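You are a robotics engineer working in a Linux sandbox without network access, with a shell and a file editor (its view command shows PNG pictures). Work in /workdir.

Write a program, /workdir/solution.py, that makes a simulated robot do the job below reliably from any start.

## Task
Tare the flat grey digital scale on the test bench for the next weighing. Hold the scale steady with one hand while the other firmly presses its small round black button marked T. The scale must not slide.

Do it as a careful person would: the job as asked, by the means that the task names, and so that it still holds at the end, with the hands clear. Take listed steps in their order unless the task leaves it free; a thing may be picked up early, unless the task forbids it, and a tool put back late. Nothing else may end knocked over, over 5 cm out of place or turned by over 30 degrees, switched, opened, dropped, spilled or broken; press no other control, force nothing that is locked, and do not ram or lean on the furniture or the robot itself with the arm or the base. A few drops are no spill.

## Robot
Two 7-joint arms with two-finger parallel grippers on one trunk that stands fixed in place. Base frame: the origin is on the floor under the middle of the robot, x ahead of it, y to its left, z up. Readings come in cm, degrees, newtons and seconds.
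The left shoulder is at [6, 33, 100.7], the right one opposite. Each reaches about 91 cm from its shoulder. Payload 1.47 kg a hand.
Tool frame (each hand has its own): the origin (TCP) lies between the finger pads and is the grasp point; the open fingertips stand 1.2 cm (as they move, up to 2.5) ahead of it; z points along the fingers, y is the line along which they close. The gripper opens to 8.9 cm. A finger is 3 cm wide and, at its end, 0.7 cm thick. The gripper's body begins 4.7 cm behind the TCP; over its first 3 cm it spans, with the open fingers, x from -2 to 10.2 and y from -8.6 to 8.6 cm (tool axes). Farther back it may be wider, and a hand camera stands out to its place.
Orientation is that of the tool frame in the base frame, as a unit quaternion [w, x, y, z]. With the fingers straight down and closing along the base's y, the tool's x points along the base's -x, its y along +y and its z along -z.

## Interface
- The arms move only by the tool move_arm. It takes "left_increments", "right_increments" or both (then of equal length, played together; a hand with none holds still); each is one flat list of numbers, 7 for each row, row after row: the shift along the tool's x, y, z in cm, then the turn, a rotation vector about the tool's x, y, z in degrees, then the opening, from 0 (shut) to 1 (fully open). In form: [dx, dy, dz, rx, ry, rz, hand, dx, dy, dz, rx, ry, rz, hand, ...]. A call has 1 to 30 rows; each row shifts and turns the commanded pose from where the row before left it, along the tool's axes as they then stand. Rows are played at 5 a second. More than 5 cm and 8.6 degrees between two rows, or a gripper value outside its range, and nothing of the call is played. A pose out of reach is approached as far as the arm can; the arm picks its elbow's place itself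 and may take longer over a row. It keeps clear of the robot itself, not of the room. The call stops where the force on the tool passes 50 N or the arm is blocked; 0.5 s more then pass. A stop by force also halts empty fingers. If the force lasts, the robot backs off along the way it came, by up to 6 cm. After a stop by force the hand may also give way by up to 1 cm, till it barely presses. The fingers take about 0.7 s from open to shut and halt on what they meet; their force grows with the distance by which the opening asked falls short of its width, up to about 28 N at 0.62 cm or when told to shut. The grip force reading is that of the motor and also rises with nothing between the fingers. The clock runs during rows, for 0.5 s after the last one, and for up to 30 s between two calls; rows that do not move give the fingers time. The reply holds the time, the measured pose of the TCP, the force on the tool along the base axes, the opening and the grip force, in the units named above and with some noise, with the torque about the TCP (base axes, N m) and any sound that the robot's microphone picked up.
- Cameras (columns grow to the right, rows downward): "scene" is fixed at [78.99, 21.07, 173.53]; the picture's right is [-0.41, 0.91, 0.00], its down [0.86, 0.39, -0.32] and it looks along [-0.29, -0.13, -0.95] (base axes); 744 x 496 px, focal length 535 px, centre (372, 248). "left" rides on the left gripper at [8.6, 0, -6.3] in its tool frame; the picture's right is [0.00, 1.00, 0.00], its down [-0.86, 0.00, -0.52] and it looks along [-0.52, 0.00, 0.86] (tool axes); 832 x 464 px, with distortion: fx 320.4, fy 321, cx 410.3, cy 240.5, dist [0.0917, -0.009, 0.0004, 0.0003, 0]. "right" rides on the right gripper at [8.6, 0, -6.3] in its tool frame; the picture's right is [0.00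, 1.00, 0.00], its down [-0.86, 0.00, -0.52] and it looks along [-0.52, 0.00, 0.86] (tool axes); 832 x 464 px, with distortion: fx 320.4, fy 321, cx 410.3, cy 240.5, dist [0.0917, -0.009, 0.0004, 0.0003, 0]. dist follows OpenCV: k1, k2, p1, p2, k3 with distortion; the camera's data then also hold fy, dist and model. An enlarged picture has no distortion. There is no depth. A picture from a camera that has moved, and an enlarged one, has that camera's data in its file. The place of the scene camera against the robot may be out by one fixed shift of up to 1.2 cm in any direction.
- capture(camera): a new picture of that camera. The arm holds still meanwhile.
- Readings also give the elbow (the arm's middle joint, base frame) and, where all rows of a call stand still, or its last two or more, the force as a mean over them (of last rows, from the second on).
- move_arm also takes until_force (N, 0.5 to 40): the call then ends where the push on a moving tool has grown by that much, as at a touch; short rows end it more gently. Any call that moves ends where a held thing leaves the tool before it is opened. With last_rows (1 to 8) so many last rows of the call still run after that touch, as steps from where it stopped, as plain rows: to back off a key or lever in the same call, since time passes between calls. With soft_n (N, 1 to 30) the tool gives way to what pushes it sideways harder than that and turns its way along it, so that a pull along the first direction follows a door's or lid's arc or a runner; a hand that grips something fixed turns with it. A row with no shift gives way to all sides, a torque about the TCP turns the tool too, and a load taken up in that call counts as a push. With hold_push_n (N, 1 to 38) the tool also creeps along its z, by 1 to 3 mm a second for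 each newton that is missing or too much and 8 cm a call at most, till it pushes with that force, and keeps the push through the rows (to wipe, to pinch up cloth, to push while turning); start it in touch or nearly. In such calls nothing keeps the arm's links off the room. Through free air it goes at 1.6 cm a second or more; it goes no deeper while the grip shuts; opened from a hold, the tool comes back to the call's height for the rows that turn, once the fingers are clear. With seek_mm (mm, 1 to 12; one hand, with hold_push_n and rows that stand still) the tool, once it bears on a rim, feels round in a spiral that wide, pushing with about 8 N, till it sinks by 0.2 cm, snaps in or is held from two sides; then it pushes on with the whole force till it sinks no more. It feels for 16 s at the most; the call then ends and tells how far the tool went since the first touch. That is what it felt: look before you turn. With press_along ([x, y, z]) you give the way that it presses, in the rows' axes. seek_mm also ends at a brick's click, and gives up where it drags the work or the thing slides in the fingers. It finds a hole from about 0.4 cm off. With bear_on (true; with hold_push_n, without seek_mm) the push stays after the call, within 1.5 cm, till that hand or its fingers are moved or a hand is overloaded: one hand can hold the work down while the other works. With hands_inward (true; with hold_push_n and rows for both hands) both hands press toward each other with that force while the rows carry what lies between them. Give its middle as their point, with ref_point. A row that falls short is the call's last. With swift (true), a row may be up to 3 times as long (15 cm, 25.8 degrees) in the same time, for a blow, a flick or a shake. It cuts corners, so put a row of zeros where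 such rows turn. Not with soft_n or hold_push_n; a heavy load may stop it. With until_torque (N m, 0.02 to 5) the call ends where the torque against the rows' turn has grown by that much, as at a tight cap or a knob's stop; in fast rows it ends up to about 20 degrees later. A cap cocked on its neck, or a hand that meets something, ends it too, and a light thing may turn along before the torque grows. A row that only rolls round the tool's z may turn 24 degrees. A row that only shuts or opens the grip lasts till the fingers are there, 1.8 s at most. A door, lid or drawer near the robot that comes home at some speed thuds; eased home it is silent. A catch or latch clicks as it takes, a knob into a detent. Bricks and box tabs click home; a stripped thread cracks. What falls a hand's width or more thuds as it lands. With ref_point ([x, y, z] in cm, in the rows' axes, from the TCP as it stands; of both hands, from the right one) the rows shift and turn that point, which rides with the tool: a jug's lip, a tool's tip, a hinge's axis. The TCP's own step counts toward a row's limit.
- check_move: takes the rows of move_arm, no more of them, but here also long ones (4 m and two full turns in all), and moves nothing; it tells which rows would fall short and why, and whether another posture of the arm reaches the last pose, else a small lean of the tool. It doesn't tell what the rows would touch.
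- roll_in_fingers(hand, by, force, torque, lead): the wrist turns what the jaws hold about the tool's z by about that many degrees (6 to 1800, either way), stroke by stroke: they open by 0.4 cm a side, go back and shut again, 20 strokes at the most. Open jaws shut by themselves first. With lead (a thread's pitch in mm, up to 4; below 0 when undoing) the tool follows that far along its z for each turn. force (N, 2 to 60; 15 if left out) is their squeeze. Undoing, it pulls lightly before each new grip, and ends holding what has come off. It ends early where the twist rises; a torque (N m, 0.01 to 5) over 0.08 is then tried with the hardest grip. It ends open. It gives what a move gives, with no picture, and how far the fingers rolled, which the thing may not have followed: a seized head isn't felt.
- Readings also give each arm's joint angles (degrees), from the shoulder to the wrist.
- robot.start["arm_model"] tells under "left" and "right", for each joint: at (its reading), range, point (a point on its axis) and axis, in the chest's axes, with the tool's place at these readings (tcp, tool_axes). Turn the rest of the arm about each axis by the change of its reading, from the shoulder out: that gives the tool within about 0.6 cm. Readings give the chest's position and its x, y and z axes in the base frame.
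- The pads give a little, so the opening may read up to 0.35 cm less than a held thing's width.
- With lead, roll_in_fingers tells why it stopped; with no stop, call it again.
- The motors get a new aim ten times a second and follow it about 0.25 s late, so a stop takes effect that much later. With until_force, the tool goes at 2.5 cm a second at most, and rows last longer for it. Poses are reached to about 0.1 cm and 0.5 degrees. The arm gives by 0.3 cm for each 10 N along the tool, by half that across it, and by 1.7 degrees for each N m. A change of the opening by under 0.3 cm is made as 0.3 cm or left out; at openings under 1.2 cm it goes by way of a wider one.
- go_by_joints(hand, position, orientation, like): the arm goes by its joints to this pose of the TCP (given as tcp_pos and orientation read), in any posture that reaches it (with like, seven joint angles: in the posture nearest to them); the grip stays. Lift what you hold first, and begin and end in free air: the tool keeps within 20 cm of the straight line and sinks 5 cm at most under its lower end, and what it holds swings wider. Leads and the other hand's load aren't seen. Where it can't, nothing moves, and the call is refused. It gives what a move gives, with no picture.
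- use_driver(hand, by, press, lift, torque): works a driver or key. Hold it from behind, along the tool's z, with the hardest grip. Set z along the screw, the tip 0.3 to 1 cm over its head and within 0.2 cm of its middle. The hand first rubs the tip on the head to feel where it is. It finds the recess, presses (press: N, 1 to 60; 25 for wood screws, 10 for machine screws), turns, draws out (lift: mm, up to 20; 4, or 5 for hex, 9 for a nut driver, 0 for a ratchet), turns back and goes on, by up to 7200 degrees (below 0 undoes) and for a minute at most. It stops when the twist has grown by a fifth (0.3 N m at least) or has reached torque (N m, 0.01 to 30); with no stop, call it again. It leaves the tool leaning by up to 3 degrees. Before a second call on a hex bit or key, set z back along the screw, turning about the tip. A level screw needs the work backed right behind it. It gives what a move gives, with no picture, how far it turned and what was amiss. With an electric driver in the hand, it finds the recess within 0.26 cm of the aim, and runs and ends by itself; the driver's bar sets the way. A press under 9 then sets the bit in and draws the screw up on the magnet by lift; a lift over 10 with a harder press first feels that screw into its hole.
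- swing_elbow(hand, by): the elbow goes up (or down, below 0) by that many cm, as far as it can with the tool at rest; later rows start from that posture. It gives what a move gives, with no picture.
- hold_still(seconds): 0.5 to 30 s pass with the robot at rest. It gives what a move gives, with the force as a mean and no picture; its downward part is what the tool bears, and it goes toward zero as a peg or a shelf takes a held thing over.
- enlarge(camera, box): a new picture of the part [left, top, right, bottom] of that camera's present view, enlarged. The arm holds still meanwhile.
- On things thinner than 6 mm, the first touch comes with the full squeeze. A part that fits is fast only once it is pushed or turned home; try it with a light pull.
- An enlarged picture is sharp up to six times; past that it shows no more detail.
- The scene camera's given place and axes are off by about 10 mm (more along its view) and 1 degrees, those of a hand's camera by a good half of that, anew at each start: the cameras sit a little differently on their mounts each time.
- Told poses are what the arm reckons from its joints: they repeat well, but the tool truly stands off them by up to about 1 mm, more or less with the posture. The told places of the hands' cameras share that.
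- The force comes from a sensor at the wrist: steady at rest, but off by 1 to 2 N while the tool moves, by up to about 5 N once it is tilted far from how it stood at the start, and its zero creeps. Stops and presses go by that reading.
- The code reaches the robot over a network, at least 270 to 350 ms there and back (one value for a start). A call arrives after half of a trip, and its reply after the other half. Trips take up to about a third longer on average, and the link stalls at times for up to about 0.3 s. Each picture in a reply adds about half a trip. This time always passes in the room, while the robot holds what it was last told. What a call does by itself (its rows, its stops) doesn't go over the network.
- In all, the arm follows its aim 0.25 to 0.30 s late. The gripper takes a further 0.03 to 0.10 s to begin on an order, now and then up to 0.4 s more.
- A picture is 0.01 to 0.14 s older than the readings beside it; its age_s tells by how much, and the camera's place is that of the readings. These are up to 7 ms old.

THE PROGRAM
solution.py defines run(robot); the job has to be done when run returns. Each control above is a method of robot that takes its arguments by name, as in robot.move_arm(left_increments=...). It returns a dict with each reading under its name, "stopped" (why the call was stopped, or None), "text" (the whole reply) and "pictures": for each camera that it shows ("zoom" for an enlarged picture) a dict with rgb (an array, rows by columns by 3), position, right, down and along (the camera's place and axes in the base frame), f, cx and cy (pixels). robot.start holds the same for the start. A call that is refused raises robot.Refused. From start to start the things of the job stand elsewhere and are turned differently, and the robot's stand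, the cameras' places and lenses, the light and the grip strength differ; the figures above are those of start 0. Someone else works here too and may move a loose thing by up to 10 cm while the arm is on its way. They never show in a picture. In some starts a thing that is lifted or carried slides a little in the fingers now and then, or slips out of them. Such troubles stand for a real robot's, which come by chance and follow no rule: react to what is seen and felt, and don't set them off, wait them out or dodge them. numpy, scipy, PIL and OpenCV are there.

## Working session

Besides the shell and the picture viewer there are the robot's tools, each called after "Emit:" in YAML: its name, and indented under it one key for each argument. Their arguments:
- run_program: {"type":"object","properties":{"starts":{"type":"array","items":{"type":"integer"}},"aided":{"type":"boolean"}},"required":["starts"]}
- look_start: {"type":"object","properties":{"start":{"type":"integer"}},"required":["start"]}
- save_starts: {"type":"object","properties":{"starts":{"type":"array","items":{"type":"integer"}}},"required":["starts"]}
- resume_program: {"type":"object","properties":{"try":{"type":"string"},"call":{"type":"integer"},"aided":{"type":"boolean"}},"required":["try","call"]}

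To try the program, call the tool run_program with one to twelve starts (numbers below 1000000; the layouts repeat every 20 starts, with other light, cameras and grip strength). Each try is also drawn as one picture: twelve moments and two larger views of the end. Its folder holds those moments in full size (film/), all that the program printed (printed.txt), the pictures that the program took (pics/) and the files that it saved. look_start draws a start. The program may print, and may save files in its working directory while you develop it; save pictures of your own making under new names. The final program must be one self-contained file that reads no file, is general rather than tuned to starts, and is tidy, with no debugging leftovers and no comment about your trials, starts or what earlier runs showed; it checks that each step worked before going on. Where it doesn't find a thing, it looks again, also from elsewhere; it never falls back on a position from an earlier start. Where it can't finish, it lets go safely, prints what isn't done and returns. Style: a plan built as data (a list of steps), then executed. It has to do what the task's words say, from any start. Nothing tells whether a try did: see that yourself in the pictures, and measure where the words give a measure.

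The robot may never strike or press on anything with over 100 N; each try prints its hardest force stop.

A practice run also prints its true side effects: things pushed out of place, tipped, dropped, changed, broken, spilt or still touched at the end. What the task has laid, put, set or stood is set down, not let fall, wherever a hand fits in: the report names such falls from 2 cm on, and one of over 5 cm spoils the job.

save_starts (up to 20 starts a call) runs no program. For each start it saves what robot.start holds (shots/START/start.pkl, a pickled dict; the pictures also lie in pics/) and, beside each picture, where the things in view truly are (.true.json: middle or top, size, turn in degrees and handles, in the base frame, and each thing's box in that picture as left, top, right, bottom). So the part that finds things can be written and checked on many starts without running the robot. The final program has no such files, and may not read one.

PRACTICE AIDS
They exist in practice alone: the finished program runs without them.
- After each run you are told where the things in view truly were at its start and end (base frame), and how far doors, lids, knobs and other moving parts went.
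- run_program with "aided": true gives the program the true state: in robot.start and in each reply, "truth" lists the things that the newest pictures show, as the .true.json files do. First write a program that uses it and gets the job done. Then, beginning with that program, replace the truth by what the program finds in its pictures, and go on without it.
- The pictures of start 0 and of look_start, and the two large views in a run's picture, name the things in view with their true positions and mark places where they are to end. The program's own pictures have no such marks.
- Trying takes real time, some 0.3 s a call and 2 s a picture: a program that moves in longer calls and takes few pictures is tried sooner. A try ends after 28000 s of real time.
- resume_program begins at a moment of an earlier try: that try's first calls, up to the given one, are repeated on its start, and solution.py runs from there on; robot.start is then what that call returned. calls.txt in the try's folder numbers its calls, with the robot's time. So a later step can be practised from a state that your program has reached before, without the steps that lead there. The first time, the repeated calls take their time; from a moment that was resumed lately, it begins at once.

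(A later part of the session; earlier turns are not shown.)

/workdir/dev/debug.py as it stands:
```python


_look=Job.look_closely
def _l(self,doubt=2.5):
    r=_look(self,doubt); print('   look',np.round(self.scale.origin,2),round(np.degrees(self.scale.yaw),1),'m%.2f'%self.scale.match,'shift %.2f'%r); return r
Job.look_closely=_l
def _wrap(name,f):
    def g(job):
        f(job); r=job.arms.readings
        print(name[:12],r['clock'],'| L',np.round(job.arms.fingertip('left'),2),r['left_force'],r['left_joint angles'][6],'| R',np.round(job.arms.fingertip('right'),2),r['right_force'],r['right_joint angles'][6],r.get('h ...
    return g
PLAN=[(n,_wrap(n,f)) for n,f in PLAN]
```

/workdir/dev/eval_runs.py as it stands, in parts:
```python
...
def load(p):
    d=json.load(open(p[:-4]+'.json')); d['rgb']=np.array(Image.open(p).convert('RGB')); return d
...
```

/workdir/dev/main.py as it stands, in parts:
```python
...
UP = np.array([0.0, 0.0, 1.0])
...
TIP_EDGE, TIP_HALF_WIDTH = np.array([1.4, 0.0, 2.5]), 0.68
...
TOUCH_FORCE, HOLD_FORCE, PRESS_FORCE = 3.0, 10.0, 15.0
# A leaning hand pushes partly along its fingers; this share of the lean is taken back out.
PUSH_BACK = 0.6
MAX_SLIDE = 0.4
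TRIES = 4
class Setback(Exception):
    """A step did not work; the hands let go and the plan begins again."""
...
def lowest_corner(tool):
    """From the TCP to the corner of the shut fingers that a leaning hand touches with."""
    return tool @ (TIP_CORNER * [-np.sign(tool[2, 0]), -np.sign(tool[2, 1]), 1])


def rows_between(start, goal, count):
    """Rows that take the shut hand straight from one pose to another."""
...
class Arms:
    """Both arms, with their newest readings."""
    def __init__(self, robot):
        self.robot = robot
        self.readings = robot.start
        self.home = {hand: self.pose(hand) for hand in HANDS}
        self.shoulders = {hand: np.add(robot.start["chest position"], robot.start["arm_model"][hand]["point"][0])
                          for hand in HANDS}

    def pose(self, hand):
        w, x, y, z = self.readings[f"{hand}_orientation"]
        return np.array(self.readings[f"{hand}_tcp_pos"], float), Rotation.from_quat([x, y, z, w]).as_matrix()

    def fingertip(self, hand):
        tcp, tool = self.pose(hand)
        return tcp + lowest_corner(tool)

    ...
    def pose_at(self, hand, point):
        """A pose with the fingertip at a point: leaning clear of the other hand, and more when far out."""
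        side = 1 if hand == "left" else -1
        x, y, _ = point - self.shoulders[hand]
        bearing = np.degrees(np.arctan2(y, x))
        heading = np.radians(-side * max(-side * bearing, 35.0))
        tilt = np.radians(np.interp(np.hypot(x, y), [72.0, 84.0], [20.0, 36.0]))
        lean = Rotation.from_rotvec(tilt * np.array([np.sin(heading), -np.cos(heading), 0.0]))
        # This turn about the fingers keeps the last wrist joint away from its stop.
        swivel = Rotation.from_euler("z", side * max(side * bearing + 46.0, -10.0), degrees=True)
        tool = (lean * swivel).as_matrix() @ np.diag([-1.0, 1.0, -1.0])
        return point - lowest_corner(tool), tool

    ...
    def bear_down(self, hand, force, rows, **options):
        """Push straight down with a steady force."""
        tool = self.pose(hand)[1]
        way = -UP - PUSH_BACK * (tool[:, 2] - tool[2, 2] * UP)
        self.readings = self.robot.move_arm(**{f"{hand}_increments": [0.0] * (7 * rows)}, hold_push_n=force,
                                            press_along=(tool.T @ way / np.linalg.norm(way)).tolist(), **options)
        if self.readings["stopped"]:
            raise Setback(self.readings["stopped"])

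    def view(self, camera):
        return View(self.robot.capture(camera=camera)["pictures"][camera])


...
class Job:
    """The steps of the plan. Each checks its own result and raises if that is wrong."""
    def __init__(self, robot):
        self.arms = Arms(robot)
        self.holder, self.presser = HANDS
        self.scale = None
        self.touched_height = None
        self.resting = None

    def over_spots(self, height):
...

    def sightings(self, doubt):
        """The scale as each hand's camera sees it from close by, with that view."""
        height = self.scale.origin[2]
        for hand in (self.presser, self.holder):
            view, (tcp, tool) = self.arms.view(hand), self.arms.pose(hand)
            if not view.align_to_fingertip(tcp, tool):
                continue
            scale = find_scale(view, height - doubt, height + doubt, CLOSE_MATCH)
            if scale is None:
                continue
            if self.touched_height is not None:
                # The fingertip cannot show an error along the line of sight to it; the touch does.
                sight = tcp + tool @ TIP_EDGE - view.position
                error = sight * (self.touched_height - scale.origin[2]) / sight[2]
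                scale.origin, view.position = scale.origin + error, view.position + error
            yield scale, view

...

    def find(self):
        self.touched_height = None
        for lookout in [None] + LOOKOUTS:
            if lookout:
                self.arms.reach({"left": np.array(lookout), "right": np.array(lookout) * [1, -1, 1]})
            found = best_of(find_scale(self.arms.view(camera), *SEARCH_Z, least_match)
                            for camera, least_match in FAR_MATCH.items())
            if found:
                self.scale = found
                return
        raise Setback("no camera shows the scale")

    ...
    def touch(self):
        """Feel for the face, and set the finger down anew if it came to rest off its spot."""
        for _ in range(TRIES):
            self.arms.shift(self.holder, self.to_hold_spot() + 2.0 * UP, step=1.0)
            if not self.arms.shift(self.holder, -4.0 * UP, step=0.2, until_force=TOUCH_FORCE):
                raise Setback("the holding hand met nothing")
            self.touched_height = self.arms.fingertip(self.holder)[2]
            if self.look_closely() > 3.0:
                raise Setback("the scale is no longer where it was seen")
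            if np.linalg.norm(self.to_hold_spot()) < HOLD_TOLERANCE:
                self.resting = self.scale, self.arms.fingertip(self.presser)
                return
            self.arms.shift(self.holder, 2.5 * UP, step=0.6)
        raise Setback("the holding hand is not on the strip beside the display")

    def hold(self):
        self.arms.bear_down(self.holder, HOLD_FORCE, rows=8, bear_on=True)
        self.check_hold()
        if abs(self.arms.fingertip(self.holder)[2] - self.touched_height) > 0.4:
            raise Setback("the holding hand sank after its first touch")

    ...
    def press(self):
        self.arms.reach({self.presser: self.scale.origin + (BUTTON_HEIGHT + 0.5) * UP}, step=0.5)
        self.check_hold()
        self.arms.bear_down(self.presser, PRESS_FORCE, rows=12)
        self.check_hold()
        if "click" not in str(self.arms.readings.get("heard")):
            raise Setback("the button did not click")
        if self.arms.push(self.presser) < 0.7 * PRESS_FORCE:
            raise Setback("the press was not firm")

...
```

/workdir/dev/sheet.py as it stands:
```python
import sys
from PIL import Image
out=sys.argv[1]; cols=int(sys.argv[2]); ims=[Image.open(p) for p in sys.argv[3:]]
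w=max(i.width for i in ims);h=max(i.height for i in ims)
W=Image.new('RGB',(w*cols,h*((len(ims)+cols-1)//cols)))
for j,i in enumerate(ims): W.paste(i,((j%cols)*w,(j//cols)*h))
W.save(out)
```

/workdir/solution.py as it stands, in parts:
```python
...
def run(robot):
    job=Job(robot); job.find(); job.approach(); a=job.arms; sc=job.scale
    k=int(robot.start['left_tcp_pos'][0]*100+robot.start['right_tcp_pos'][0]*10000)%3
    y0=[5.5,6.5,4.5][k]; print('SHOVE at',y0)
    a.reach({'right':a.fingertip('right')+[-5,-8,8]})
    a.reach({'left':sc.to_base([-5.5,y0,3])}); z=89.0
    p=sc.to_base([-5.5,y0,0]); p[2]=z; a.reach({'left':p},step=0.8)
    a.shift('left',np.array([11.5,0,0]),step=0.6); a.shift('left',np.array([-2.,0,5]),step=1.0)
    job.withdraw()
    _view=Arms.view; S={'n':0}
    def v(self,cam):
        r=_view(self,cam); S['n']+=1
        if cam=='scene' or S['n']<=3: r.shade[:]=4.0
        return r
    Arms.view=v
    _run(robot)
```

Emit:
run_program:
  starts: [38,58,41,47,46]

```text
start 38: the program ran to its end; ended at 72 s after 44 calls; force stops 0; side effects: scale was pushed out of place; picture: runs/014_start38/film.png
truly, at the start (base frame, cm): digital scale middle [79.0, 12.0, 88.9], turned -90.0 degrees; digital scale tare button middle [70.4, 6.5, 89.9], slid to -0.0 (shut 0.0, open 0.2); route card middle [70.8, -10.0, 88.0], turned -88.0 degrees
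truly, at the end (base frame, cm): digital scale middle [88.0, 12.3, 88.9], turned -89.0 degrees; digital scale tare button middle [79.5, 6.6, 89.9], slid to -0.0 (shut 0.0, open 0.2); route card middle [70.8, -10.0, 88.0], turned -88.0 degrees
truly, parts that move: digital scale tare button slides from 0 (shut) to 2 (open) mm: -0 at the start, -0 to -0 on the way, -0 at the end; right bench drawer slides from 0 (shut) to 350 (open) mm: 0 at the start, 0 to 0 on the way, 0 at the end
   look [70.95  6.57 89.31] -0.6 m0.89 shift 2.62
   look [70.99  6.71 89.35] -1.1 m0.71 shift 0.20
SHOVE at 5.5
find the sca 34.3 | L [ 48.08  14.09 111.95] [-0.6, -0.1, 0.0] -125.3 | R [ 48.09 -14.15 112.03] [0.0, 0.0, -0.1] -134.9 
Could not bring both hands over it: a hand did not reach its place
find the sca 45.0 | L [ 79.88  17.59 100.25] [0.1, -0.6, 0.2] -150.6 | R [ 79.33   6.09 100.47] [0.1, -0.1, 0.2] -137.1 
Could not bring both hands over it: a hand did not reach its place
find the sca 51.9 | L [ 79.9   18.14 100.26] [-0.1, -0.3, 0.0] -151.1 | R [ 79.38   6.25 100.23] [0.3, 0.2, 0.0] -137.1 
Could not bring both hands over it: a hand did not reach its place
find the sca 59.3 | L [ 80.01  18.16 100.22] [-0.3, -0.1, -0.2] -150.5 | R [ 79.38   6.32 100.24] [0.1, 0.1, -0.1] -137.0 
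Could not bring both hands over it: a hand did not reach its place
Not done: bring both hands over it; rest one hand beside the display; hold the scale down; aim the other hand at the T button; press the button firmly; let go; check the display and the scale's place

start 58: the program ran to its end; ended at 76 s after 40 calls; force stops 0; side effects: none; picture: runs/014_start58/film.png
truly, at the start (base frame, cm): digital scale middle [79.0, 12.0, 88.9], turned -90.0 degrees; digital scale tare button middle [70.4, 6.5, 89.9], slid to -0.0 (shut 0.0, open 0.2); route card middle [70.8, -10.0, 88.0], turned -88.0 degrees
truly, at the end (base frame, cm): digital scale middle [79.0, 12.0, 88.9], turned -90.0 degrees; digital scale tare button middle [70.4, 6.5, 89.9], slid to -0.0 (shut 0.0, open 0.2); route card middle [70.8, -10.0, 88.0], turned -88.0 degrees
truly, parts that move: digital scale tare button slides from 0 (shut) to 2 (open) mm: -0 at the start, -0 to 2 on the way, -0 at the end; right bench drawer slides from 0 (shut) to 350 (open) mm: 0 at the start, 0 to 0 on the way, 0 at the end
   look [70.75  6.64 89.45] -0.2 m0.90 shift 2.67
   look [70.81  6.58 89.48] -0.4 m0.65 shift 0.12
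SHOVE at 4.5
find the sca 36.2 | L [ 48.03  13.97 112.  ] [-0.3, -0.2, -0.9] -124.2 | R [ 48.02 -14.   112.16] [-1.0, -0.5, -0.7] -132.7 
   look [70.76  6.61 89.43] 0.1 m0.86 shift 0.43
   look [70.86  6.61 89.43] -0.2 m0.67 shift 0.15
bring both h 46.4 | L [70.76 17.96 92.65] [-0.3, -0.4, -0.5] -161.0 | R [70.76  6.61 92.66] [-1.3, -0.2, -0.8] -142.4 
   look [70.94  6.63 89.37] -0.5 m0.65 shift 0.14
rest one han 52.1 | L [70.88 17.84 89.37] [-0.4, -0.3, 0.2] -163.5 | R [70.76  6.61 92.66] [-1.0, -0.4, -0.6] -142.4 
hold the sca 55.5 | L [70.91 17.86 89.36] [-0.8, -1.2, 11.2] -164.2 | R [70.74  6.6  92.68] [-1.1, -0.4, -0.8] -142.4 
   look [70.96  6.63 89.37] -0.5 m0.65 shift 0.02
aim the othe 56.7 | L [70.92 17.85 89.36] [-0.8, -1.1, 10.9] -164.2 | R [70.96  6.64 91.65] [-1.1, -0.4, -1.0] -142.5 
press the bu 62.2 | L [70.91 17.85 89.36] [0.3, -1.2, 10.5] -164.2 | R [70.86  6.54 89.72] [0.3, 0.6, 15.1] -143.1 click
let go 66.7 | L [70.78 17.99 92.48] [0.3, -0.1, -0.6] -160.9 | R [70.55  6.28 91.41] [-1.0, -0.5, -1.0] -141.8 
check the di 67.8 | L [70.77 17.95 92.47] [-0.1, -0.4, -0.6] -160.9 | R [70.73  6.64 92.68] [-1.2, -0.5, -0.7] -141.5 
The scale is tared and shows 0 g.

start 41: the program ran to its end; ended at 79 s after 40 calls; force stops 0; side effects: scale was pushed out of place; picture: runs/014_start41/film.png
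truly, at the start (base frame, cm): digital scale middle [74.0, 12.0, 88.9], turned -90.0 degrees; digital scale tare button middle [65.4, 6.5, 89.9], slid to -0.0 (shut 0.0, open 0.2); route card middle [65.8, -10.0, 88.0], turned -88.0 degrees
truly, at the end (base frame, cm): digital scale middle [82.8, 11.9, 88.9], turned -91.0 degrees; digital scale tare button middle [74.2, 6.5, 89.9], slid to -0.0 (shut 0.0, open 0.2); route card middle [65.8, -10.0, 88.0], turned -88.0 degrees
truly, parts that move: digital scale tare button slides from 0 (shut) to 2 (open) mm: -0 at the start, -0 to 2 on the way, -0 at the end; right bench drawer slides from 0 (shut) to 350 (open) mm: 0 at the start, 0 to 0 on the way, 0 at the end
   look [65.13  6.7  89.8 ] 0.4 m0.89 shift 0.93
   look [65.18  6.69 89.78] -0.0 m0.70 shift 0.12
SHOVE at 5.5
find the sca 36.6 | L [ 48.    14.02 111.99] [0.0, 0.1, -0.1] -124.4 | R [ 48.02 -13.95 112.03] [-0.2, -0.2, 0.0] -131.7 
   look [73.88  6.69 89.77] -0.3 m0.83 shift 0.68
   look [73.94  6.73 89.86] -0.3 m0.64 shift 0.08
bring both h 47.5 | L [73.93 18.04 93.06] [-0.3, 0.0, 0.0] -159.0 | R [73.88  6.7  93.02] [-0.4, -0.3, 0.2] -144.2 
   look [74.09  6.69 89.71] -0.7 m0.65 shift 0.23
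rest one han 53.5 | L [74.02 18.02 89.71] [-0.3, 0.4, 0.7] -160.6 | R [73.89  6.67 92.97] [0.0, -0.3, 0.4] -144.2 
hold the sca 57.0 | L [74.02 18.02 89.69] [0.1, -0.4, 10.3] -161.3 | R [73.87  6.67 92.99] [-0.2, 0.1, 0.0] -144.2 
   look [74.23  6.79 89.71] -0.1 m0.65 shift 0.17
aim the othe 58.4 | L [74.02 18.02 89.69] [0.0, -0.3, 10.4] -161.3 | R [74.02  6.74 92.01] [-0.4, -0.2, 0.5] -144.6 
press the bu 64.6 | L [74.02 18.02 89.69] [0.7, -0.4, 10.0] -161.3 | R [74.05  6.57 89.69] [2.7, 2.1, 14.6] -146.4 click
let go 69.2 | L [73.91 18.09 92.79] [-0.2, 0.3, -0.2] -158.5 | R [73.75  6.37 91.9 ] [-0.4, -0.3, 0.0] -144.6 
check the di 70.4 | L [73.91 18.06 92.74] [-0.1, 0.2, -0.2] -158.5 | R [73.9   6.62 92.92] [0.2, -0.1, 0.1] -143.5 
The scale is tared and shows 0 g.

start 47: the program ran to its end; ended at 75 s after 41 calls; force stops 0; side effects: scale was pushed out of place; picture: runs/014_start47/film.png
truly, at the start (base frame, cm): digital scale middle [74.0, -3.0, 88.9], turned -90.0 degrees; digital scale tare button middle [65.4, -8.5, 89.9], slid to -0.0 (shut 0.0, open 0.2); red tray middle [65.8, 19.0, 89.2], turned -90.0 degrees; route card middle [65.8, -25.0, 88.0], turned -88.0 degrees; green tray middle [65.8, 37.0, 89.2], turned -90.0 degrees
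truly, at the end (base frame, cm): digital scale middle [83.8, -2.6, 88.9], turned -89.0 degrees; digital scale tare button middle [75.3, -8.2, 89.9], slid to -0.0 (shut 0.0, open 0.2); red tray middle [65.8, 19.0, 89.2], turned -90.0 degrees; route card middle [65.8, -25.0, 88.0], turned -88.0 degrees; green tray middle [65.8, 37.0, 89.2], turned -90.0 degrees
truly, parts that move: digital scale tare button slides from 0 (shut) to 2 (open) mm: -0 at the start, -0 to 2 on the way, -0 at the end; right bench drawer slides from 0 (shut) to 350 (open) mm: 0 at the start, 0 to 0 on the way, 0 at the end
   look [66.22 -8.7  89.05] 0.1 m0.79 shift 1.07
   look [66.33 -8.56 89.  ] -0.6 m0.69 shift 0.28
SHOVE at 6.5
find the sca 33.9 | L [ 47.96  13.99 112.01] [-0.1, -0.4, -0.2] -127.8 | R [ 47.99 -13.94 112.07] [0.5, -0.4, 0.4] -130.9 
   look [76.04 -8.41 88.96] 0.6 m0.84 shift 1.85
   look [76.23 -8.3  89.04] 0.1 m0.71 shift 0.31
bring both h 44.3 | L [75.92  2.91 92.12] [0.0, -0.1, -0.3] -152.6 | R [76.1  -8.51 92.24] [0.5, -0.3, 0.4] -151.4 
   look [75.26 -8.12 89.71] -0.0 m0.67 shift 0.98
rest one han 49.3 | L [76.17  2.97 89.71] [-0.1, 0.2, 0.3] -153.6 | R [76.09 -8.5  92.23] [0.5, -0.3, 0.2] -151.4 
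hold the sca 52.6 | L [76.19  2.96 89.69] [3.1, -1.3, 9.4] -154.5 | R [76.08 -8.51 92.24] [0.5, -0.2, 0.4] -151.4 
   look [75.19 -8.08 89.71] 0.1 m0.68 shift 0.10
aim the othe 53.7 | L [76.19  2.96 89.69] [3.1, -1.4, 9.1] -154.4 | R [75.2  -8.12 91.97] [0.5, -0.1, 0.4] -151.0 
press the bu 59.4 | L [76.19  2.97 89.7 ] [3.8, -1.6, 9.0] -154.4 | R [75.11 -8.19 89.74] [2.2, 1.2, 15.2] -153.0 click
let go 63.9 | L [76.    3.05 92.62] [0.3, -0.2, -0.3] -151.7 | R [74.88 -8.29 92.17] [0.6, -0.2, 0.4] -150.7 
check the di 64.9 | L [75.98  3.03 92.61] [0.0, -0.3, -0.4] -151.7 | R [76.12 -8.52 92.26] [0.6, -0.2, 0.1] -150.8 
The scale is tared and shows 0 g.

start 46: the program ran to its end; ended at 78 s after 40 calls; force stops 0; side effects: scale was pushed out of place; picture: runs/014_start46/film.png
truly, at the start (base frame, cm): digital scale middle [69.0, 2.0, 88.9], turned -90.0 degrees; digital scale tare button middle [60.4, -3.5, 89.9], slid to -0.0 (shut 0.0, open 0.2); route card middle [60.8, -20.0, 88.0], turned -88.0 degrees; red tray middle [60.8, 24.0, 89.2], turned -90.0 degrees; green tray middle [60.8, 42.0, 89.2], turned -90.0 degrees
truly, at the end (base frame, cm): digital scale middle [77.1, 3.9, 88.9], turned -79.0 degrees; digital scale tare button middle [69.6, -3.1, 89.9], slid to -0.0 (shut 0.0, open 0.2); route card middle [60.8, -20.0, 88.0], turned -88.0 degrees; red tray middle [60.8, 24.0, 89.2], turned -90.0 degrees; green tray middle [60.8, 42.0, 89.2], turned -90.0 degrees
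truly, parts that move: digital scale tare button slides from 0 (shut) to 2 (open) mm: -0 at the start, -0 to 2 on the way, -0 at the end; right bench drawer slides from 0 (shut) to 350 (open) mm: 0 at the start, 0 to 0 on the way, 0 at the end
   look [60.39 -3.47 89.81] 0.1 m0.85 shift 0.88
   look [60.33 -3.47 89.87] -0.6 m0.71 shift 0.07
SHOVE at 4.5
find the sca 37.0 | L [ 48.03  14.01 111.95] [0.3, -0.1, -0.2] -131.0 | R [ 47.99 -13.94 112.09] [0.1, 0.5, 0.3] -129.4 
   look [69.62 -3.13 89.8 ] 10.6 m0.78 shift 0.87
   look [69.68 -3.13 89.87] 10.9 m0.71 shift 0.06
bring both h 47.8 | L [67.59  7.97 93.03] [0.2, -0.2, 0.0] -148.9 | R [69.59 -3.19 93.05] [0.4, 0.2, 0.7] -149.8 
   look [69.8  -3.07 89.71] 10.9 m0.69 shift 0.13
rest one han 53.5 | L [67.53  7.98 89.71] [0.1, -0.2, 0.9] -151.2 | R [69.55 -3.14 93.03] [0.2, 0.5, 0.6] -149.7 
hold the sca 57.0 | L [67.55  7.98 89.69] [-2.2, 0.0, 10.2] -151.7 | R [69.53 -3.14 93.04] [0.3, 0.4, 0.8] -149.7 
   look [69.74 -3.06 89.71] 10.7 m0.64 shift 0.06
aim the othe 59.0 | L [67.55  7.98 89.69] [-2.0, 0.1, 10.2] -151.7 | R [69.83 -3.02 91.95] [0.1, 1.0, 0.5] -150.0 
press the bu 64.8 | L [67.55  7.98 89.69] [-1.2, -0.2, 9.6] -151.7 | R [69.67 -3.19 89.82] [-1.7, -0.2, 16.0] -151.9 click
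let go 69.3 | L [67.35  8.14 92.72] [0.2, -0.3, -0.1] -149.5 | R [69.54 -3.31 92.28] [0.3, 0.5, 0.1] -149.8 
check the di 70.4 | L [67.38  8.15 92.79] [0.2, -0.1, 0.0] -149.5 | R [69.55 -3.2  93.02] [0.1, 0.5, 0.1] -148.7 
The scale is tared and shows 0 g.
```

View /workdir/runs/014_start58/film.png

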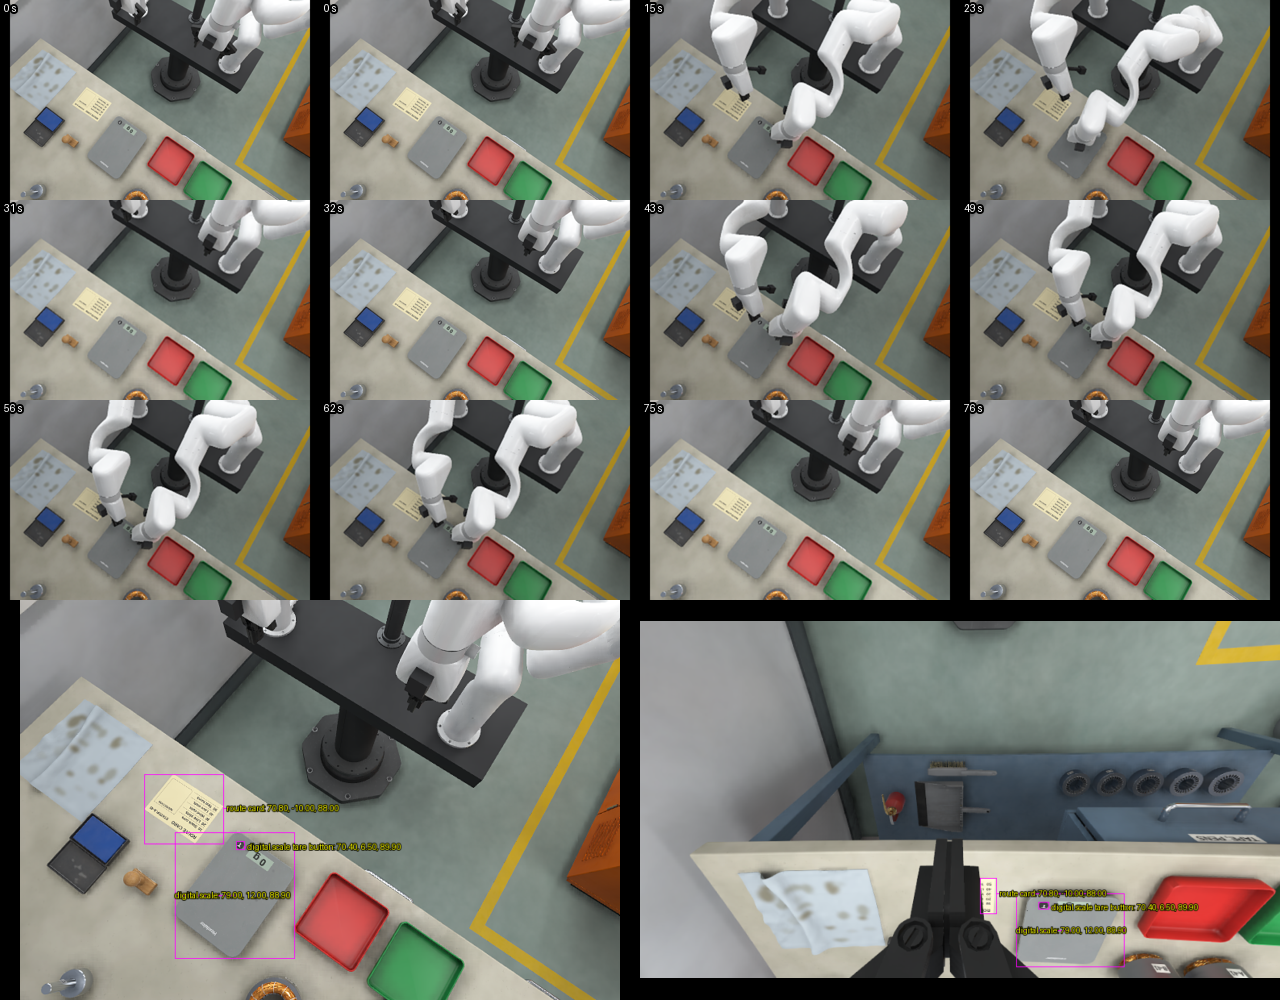

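```bash
cd /workdir; ls runs/014_start58/pics/*.png | tr '\n' ' '; cat runs/014_start58/calls.txt | head -24 | tr '\n' ';'; python3 dev/sheet.py pics/a.png 2 $(ls runs/014_start58/pics/*_right.png | tail -4) $(ls runs/014_start58/pics/*_left.png | tail -1) $(ls runs/014_start41/pics/*_left.png | tail -1)
```

```text
runs/014_start58/pics/000_left.png runs/014_start58/pics/000_right.png runs/014_start58/pics/000_scene.png runs/014_start58/pics/001_scene.png runs/014_start58/pics/002_left.png runs/014_start58/pics/003_right.png runs/014_start58/pics/006_right.png runs/014_start58/pics/008_right.png runs/014_start58/pics/019_scene.png runs/014_start58/pics/020_left.png runs/014_start58/pics/021_right.png runs/014_start58/pics/023_scene.png runs/014_start58/pics/024_left.png runs/014_start58/pics/025_right.png runs/014_start58/pics/028_right.png runs/014_start58/pics/030_right.png runs/014_start58/pics/034_right.png runs/014_start58/pics/038_right.png runs/014_start58/pics/046_right.png runs/014_start58/pics/047_left.png 1 0.2 s capture;2 0.9 s capture;3 2.4 s capture;4 8.1 s move_arm;5 8.4 s capture;6 12.0 s move_arm;7 12.3 s capture;8 14.8 s move_arm;9 16.4 s move_arm;10 18.2 s move_arm;11 23.1 s move_arm;12 25.1 s move_arm;13 26.6 s move_arm;14 31.4 s move_arm;15 31.7 s capture;16 32.3 s capture;17 33.1 s capture;18 36.2 s move_arm;19 36.5 s capture;20 37.1 s capture;21 38.4 s capture;22 43.1 s move_arm;23 43.4 s capture;24 46.4 s move_arm;
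```

View /workdir/pics/a.png

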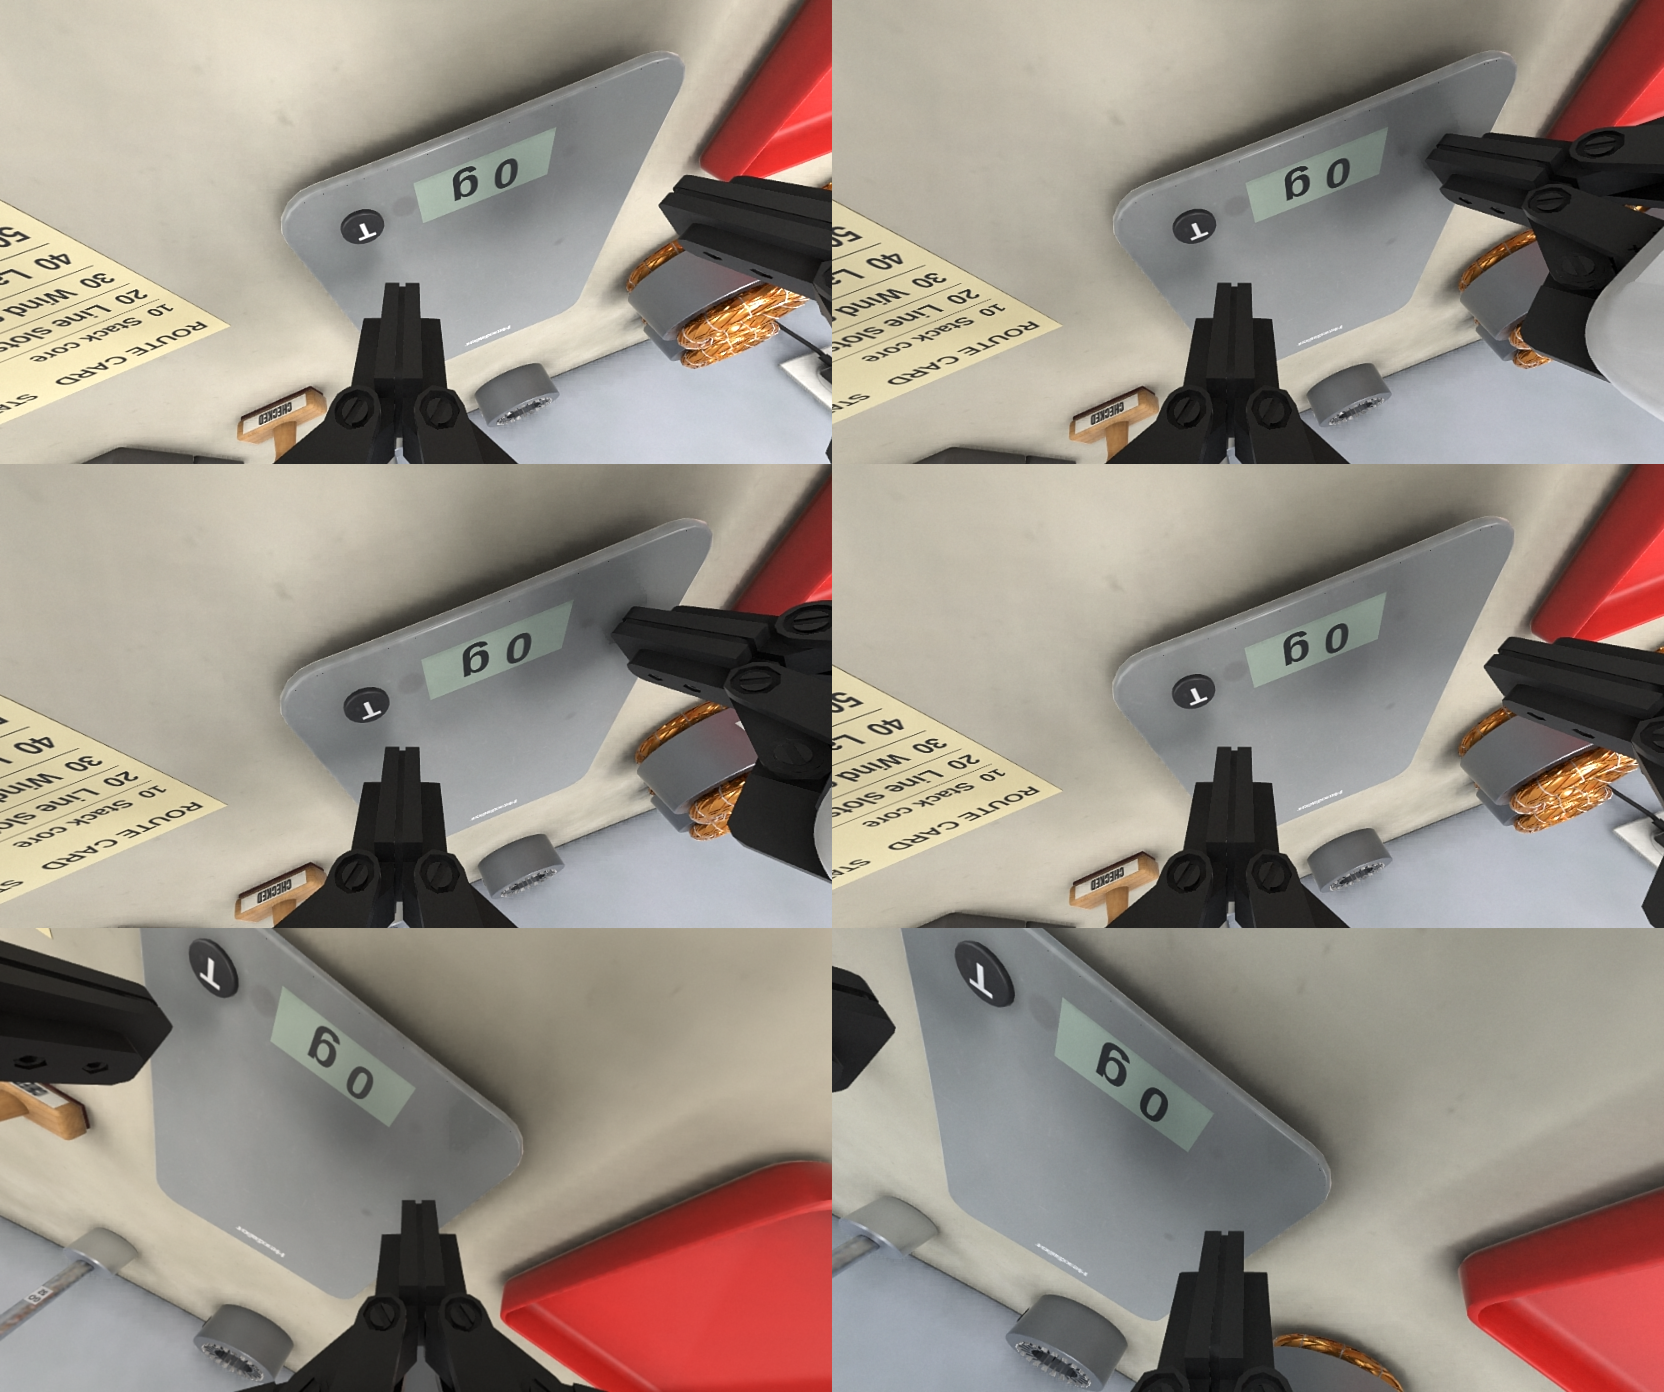

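```bash
cd /workdir; cat > dev/reachmap.py <<'EOF'


_run=run
def run(robot):
    a=Arms(robot)
    print('shoulders',a.shoulders)
    for pt in ([79.5,6.5,100.7],[79.5,6.5,89.7],[77.5,13.6,89.7],[70.4,16.5,89.7]):
        pt=np.array(pt); x,y,_=pt-a.shoulders['right']; h=np.arctan2(y,x); out=[]
        for tilt in (28,36,44,52,60):
            hd=max(h,np.radians(35)); lean=Rotation.from_rotvec(np.radians(tilt)*np.array([np.sin(hd),-np.cos(hd),0]))
            sw=Rotation.from_euler('z',-max(-np.degrees(h)+46,-10),degrees=True)
            tool=(lean*sw).as_matrix()@np.diag([-1.,1,-1])
            r=robot.check_move(right_increments=rows_between(a.pose('right'),(pt-lowest_corner(tool),tool),1).ravel().tolist())
            print(pt,'d%.1f'%np.hypot(x,y),tilt,r['text'][:170].replace('\n',' '))
    _m=robot.move_arm
    def m(**k):
        r=_m(**k); print('  mv',r['clock'],r['left_tcp_pos'],r['left_orientation'],r['left_width'],r['left_force'],r['stopped']); return r
    robot.move_arm=m
    _run(robot)
EOF
cat dev/main.py dev/debug.py dev/reachmap.py > solution.py; python3 -c "import solution"
```

```text
(no output)
```

Emit:
run_program:
  starts: [58]

```text
start 58: the program ran to its end; ended at 47 s after 42 calls; force stops 0; side effects: none; picture: runs/015_start58/film.png
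truly, at the start (base frame, cm): digital scale middle [79.0, 12.0, 88.9], turned -90.0 degrees; digital scale tare button middle [70.4, 6.5, 89.9], slid to -0.0 (shut 0.0, open 0.2); route card middle [70.8, -10.0, 88.0], turned -88.0 degrees
truly, at the end (base frame, cm): digital scale middle [79.0, 12.0, 88.9], turned -90.0 degrees; digital scale tare button middle [70.4, 6.5, 89.9], slid to -0.0 (shut 0.0, open 0.2); route card middle [70.8, -10.0, 88.0], turned -88.0 degrees
truly, parts that move: digital scale tare button slides from 0 (shut) to 2 (open) mm: -0 at the start, -0 to 2 on the way, -0 at the end; right bench drawer slides from 0 (shut) to 350 (open) mm: 0 at the start, 0 to 0 on the way, 0 at the end
nd the sca 0.0 | L [ 30.82  21.83 111.24] [0.0, 0.0, 0.0] -135.8 | R [ 37.79 -10.4  112.24] [0.0, 0.0, 0.0] -141.8 
  mv 14.1 [71.84, 15.87, 103.56] [0.109, -0.261, 0.95, -0.133] 0.0 [-0.1, 0.1, -0.5] None
   look [70.8   6.66 89.37] -0.3 m0.90 shift 2.72
  mv 17.9 [71.47, 18.69, 95.22] [0.111, -0.278, 0.944, -0.136] 0.0 [-0.5, 0.0, -0.2] None
   look [70.85  6.61 89.46] -0.2 m0.70 shift 0.07
bring both h 17.9 | L [70.82 17.96 92.51] [-0.5, 0.0, -0.2] -161.0 | R [70.81  6.73 92.42] [-1.3, -0.5, -1.0] -141.9 
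  mv 20.0 [71.61, 18.66, 94.15] [0.111, -0.278, 0.944, -0.136] 0.0 [0.0, 0.5, -0.4] None
  mv 23.2 [71.51, 18.55, 92.07] [0.11, -0.278, 0.944, -0.136] 0.0 [-0.6, 0.1, 0.4] stopped in row 12 (left hand): the force on the tool changed by as much as was asked; the commanded pose now lies on the row's line, as far along as the tool got
   look [70.98  6.61 89.36] -0.6 m0.67 shift 0.21
rest one han 23.2 | L [70.85 17.82 89.36] [-0.6, 0.1, 0.4] -163.3 | R [70.81  6.73 92.47] [-1.2, -0.8, -0.8] -141.9 
  mv 26.5 [71.52, 18.56, 92.06] [0.113, -0.278, 0.944, -0.141] 0.0 [-1.5, -1.6, 10.1] None
hold the sca 26.5 | L [70.89 17.81 89.35] [-1.5, -1.6, 10.1] -164.0 | R [70.77  6.72 92.48] [-1.1, -0.4, -0.9] -141.9 
  mv 27.5 [71.52, 18.56, 92.06] [0.113, -0.278, 0.944, -0.141] 0.0 [-2.1, -1.8, 10.6] None
   look [71.03  6.61 89.36] -0.6 m0.68 shift 0.05
aim the othe 27.5 | L [70.89 17.81 89.35] [-2.1, -1.8, 10.6] -164.0 | R [71.04  6.61 91.66] [-1.1, -0.6, -1.0] -142.2 
  mv 30.1 [71.52, 18.56, 92.06] [0.113, -0.278, 0.944, -0.141] 0.0 [-1.4, -1.6, 10.0] None
  mv 33.3 [71.52, 18.56, 92.06] [0.113, -0.277, 0.944, -0.141] 0.0 [-1.3, -1.5, 10.0] None
press the bu 33.3 | L [70.89 17.81 89.35] [-1.3, -1.5, 10.0] -164.0 | R [70.95  6.56 89.71] [3.1, 2.1, 14.2] -143.6 click
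  mv 35.5 [71.52, 18.56, 92.06] [0.113, -0.278, 0.944, -0.141] 0.0 [-1.8, -1.7, 10.1] None
  mv 37.7 [71.45, 18.72, 95.24] [0.11, -0.278, 0.944, -0.137] 0.0 [-0.1, 0.2, -0.2] None
let go 37.7 | L [70.8  17.99 92.53] [-0.1, 0.2, -0.2] -161.0 | R [70.57  6.3  91.4 ] [-1.1, -0.6, -0.9] -142.4 
  mv 38.9 [71.44, 18.65, 95.18] [0.11, -0.278, 0.944, -0.137] 0.0 [-0.3, 0.1, -0.3] None
check the di 38.9 | L [70.79 17.92 92.47] [-0.3, 0.1, -0.3] -161.0 | R [70.77  6.76 92.42] [-1.3, -0.2, -1.1] -141.6 
  mv 42.3 [71.42, 18.74, 101.28] [0.11, -0.278, 0.944, -0.137] 0.0 [-0.6, 0.0, -0.4] None
  mv 46.7 [32.13, 22.31, 113.77] [0.004, -0.005, 1.0, 0.004] 0.0 [0.0, -0.1, -0.5] None
The scale is tared and shows 0 g.
```

```bash
cd /workdir; head -24 runs/015_start58/printed.txt; python3 - <<'EOF'
import pickle,numpy as np
for n in (18,38,58):
    s=pickle.load(open(f'shots/{n}/start.pkl','rb'))
    print(n,s['chest position'],s['chest axes'],s['left_tcp_pos'],s['left_joint angles'],s['arm_model']['left']['tcp'])
EOF
```

```text
shoulders {'left': array([  5.98,  33.01, 100.7 ]), 'right': array([  5.98, -32.99, 100.7 ])}
[ 79.5   6.5 100.7] d83.5 28 right hand would fall short: row 1 (row 1: the arm is stretched; short by 6.3 cm and 4.0 degrees; no clear posture reaches the last pose from here; it does with the tool 
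[ 79.5   6.5 100.7] d83.5 36 every row is in reach
[ 79.5   6.5 100.7] d83.5 44 every row is in reach
[ 79.5   6.5 100.7] d83.5 52 every row is in reach
[ 79.5   6.5 100.7] d83.5 60 every row is in reach
[79.5  6.5 89.7] d83.5 28 right hand would fall short: row 1 (row 1: the arm is stretched; short by 1.9 cm and 1.0 degrees; no clear posture reaches the last pose from here; it does with the tool 
[79.5  6.5 89.7] d83.5 36 every row is in reach
[79.5  6.5 89.7] d83.5 44 every row is in reach
[79.5  6.5 89.7] d83.5 52 every row is in reach
[79.5  6.5 89.7] d83.5 60 every row is in reach
[77.5 13.6 89.7] d85.4 28 right hand would fall short: row 1 (row 1: the arm is stretched; short by 4.7 cm and 3.0 degrees; no clear posture reaches the last pose from here)
[77.5 13.6 89.7] d85.4 36 every row is in reach
[77.5 13.6 89.7] d85.4 44 every row is in reach
[77.5 13.6 89.7] d85.4 52 every row is in reach
[77.5 13.6 89.7] d85.4 60 every row is in reach
[70.4 16.5 89.7] d81.2 28 every row is in reach
[70.4 16.5 89.7] d81.2 36 every row is in reach
[70.4 16.5 89.7] d81.2 44 every row is in reach
[70.4 16.5 89.7] d81.2 52 every row is in reach
[70.4 16.5 89.7] d81.2 60 every row is in reach
find the sca 0.0 | L [ 30.82  21.83 111.24] [0.0, 0.0, 0.0] -135.8 | R [ 37.79 -10.4  112.24] [0.0, 0.0, 0.0] -141.8 
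  mv 14.1 [71.84, 15.87, 103.56] [0.109, -0.261, 0.95, -0.133] 0.0 [-0.1, 0.1, -0.5] None
   look [70.8   6.66 89.37] -0.3 m0.90 shift 2.72
18 [0.01, 0.0, 100.7] [[1.0, 0.0, 0.0], [0.0, 1.0, 0.0], [0.0, 0.0, 1.0]] [41.7, 20.07, 114.55] [86.6, -29.9, -46.9, 103.9, -21.5, 97.0, -138.9] [41.7, 20.07, 13.84]
38 [0.01, 0.01, 100.7] [[1.0, 0.0, 0.0], [0.0, 1.0, 0.0], [0.0, 0.0, 1.0]] [35.52, 16.51, 115.02] [68.7, -29.0, -27.1, 110.1, -12.8, 96.0, -136.7] [35.51, 16.53, 14.32]
58 [-0.02, 0.01, 100.7] [[1.0, 0.0, 0.0], [0.0, 1.0, 0.0], [0.0, 0.0, 1.0]] [32.1, 22.42, 113.75] [66.0, -42.0, -25.1, 119.6, -17.2, 99.2, -135.8] [32.09, 22.43, 13.04]
```

```bash
cd /workdir; python3 - <<'EOF'
s=open('dev/main.py').read()
def rep(a,b):
    global s
    assert s.count(a)==1,(s.count(a),a)
    s=s.replace(a,b)
rep("[72.0, 84.0], [20.0, 36.0]","[72.0, 84.0], [20.0, 42.0]")
rep("""# A leaning hand pushes partly along its fingers; this share of the lean is taken back out.
PUSH_BACK = 0.6
""","""# A leaning hand pushes partly along its fingers; this slope against the lean makes the push upright.
PUSH_BACK = 0.18
""")
rep("""        way = -UP - PUSH_BACK * (tool[:, 2] - tool[2, 2] * UP)
""","""        lean = tool[:, 2] - tool[2, 2] * UP
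        way = -UP - PUSH_BACK * lean / np.linalg.norm(lean)
""")
rep("""        self.touched_height = None
        self.resting = None
""","""        self.felt_heights = {}
        self.resting = None
""")
rep("""            if self.touched_height is not None:
                # The fingertip cannot show an error along the line of sight to it; the touch does.
                sight = tcp + tool @ TIP_EDGE - view.position
                error = sight * (self.touched_height - scale.origin[2]) / sight[2]
""","""            felt = self.felt_heights.get(hand, self.felt_heights.get(self.holder))
            if felt is not None:
                # The fingertip cannot show an error along the line of sight to it; a touch does.
                sight = tcp + tool @ TIP_EDGE - view.position
                error = sight * (felt - scale.origin[2]) / sight[2]
""")
rep("""    def find(self):
        self.touched_height = None
""","""    def find(self):
        self.felt_heights.pop(self.holder, None)
""")
rep("            self.touched_height = self.arms.fingertip(self.holder)[2]\n","            self.note_height(self.holder)\n")
rep("self.arms.fingertip(self.holder)[2] - self.touched_height)","self.arms.fingertip(self.holder)[2] - self.felt_heights[self.holder])")
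rep('''    def sightings(self, doubt):''','''    def note_height(self, hand):
        """Keep the height of the face as this hand, which rests on it, reckons it."""
        self.felt_heights[hand] = self.arms.fingertip(hand)[2]

    def sightings(self, doubt):''')
rep('''            raise Setback("the button did not click")''','''            self.note_height(self.presser)
            raise Setback("the button did not click")''')
open('dev/main.py','w').write(s)
EOF
cat > dev/miss.py <<'EOF'


_note=Job.note_height
def _n(self,hand):
    _note(self,hand)
    if hand==self.holder: self.felt_heights[hand]-=0.0
Job.note_height=_n
_tip=Arms.fingertip; _pa=Arms.pose_at
OFF=np.array([0,0,-0.9])
Arms.fingertip=lambda self,h:_tip(self,h)+(OFF if h=='left' else 0)
Arms.pose_at=lambda self,h,p:_pa(self,h,p-(OFF if h=='left' else 0))
EOF
cat dev/main.py dev/debug.py dev/miss.py > solution.py; python3 -c "import solution"
```

```text
(no output)
```

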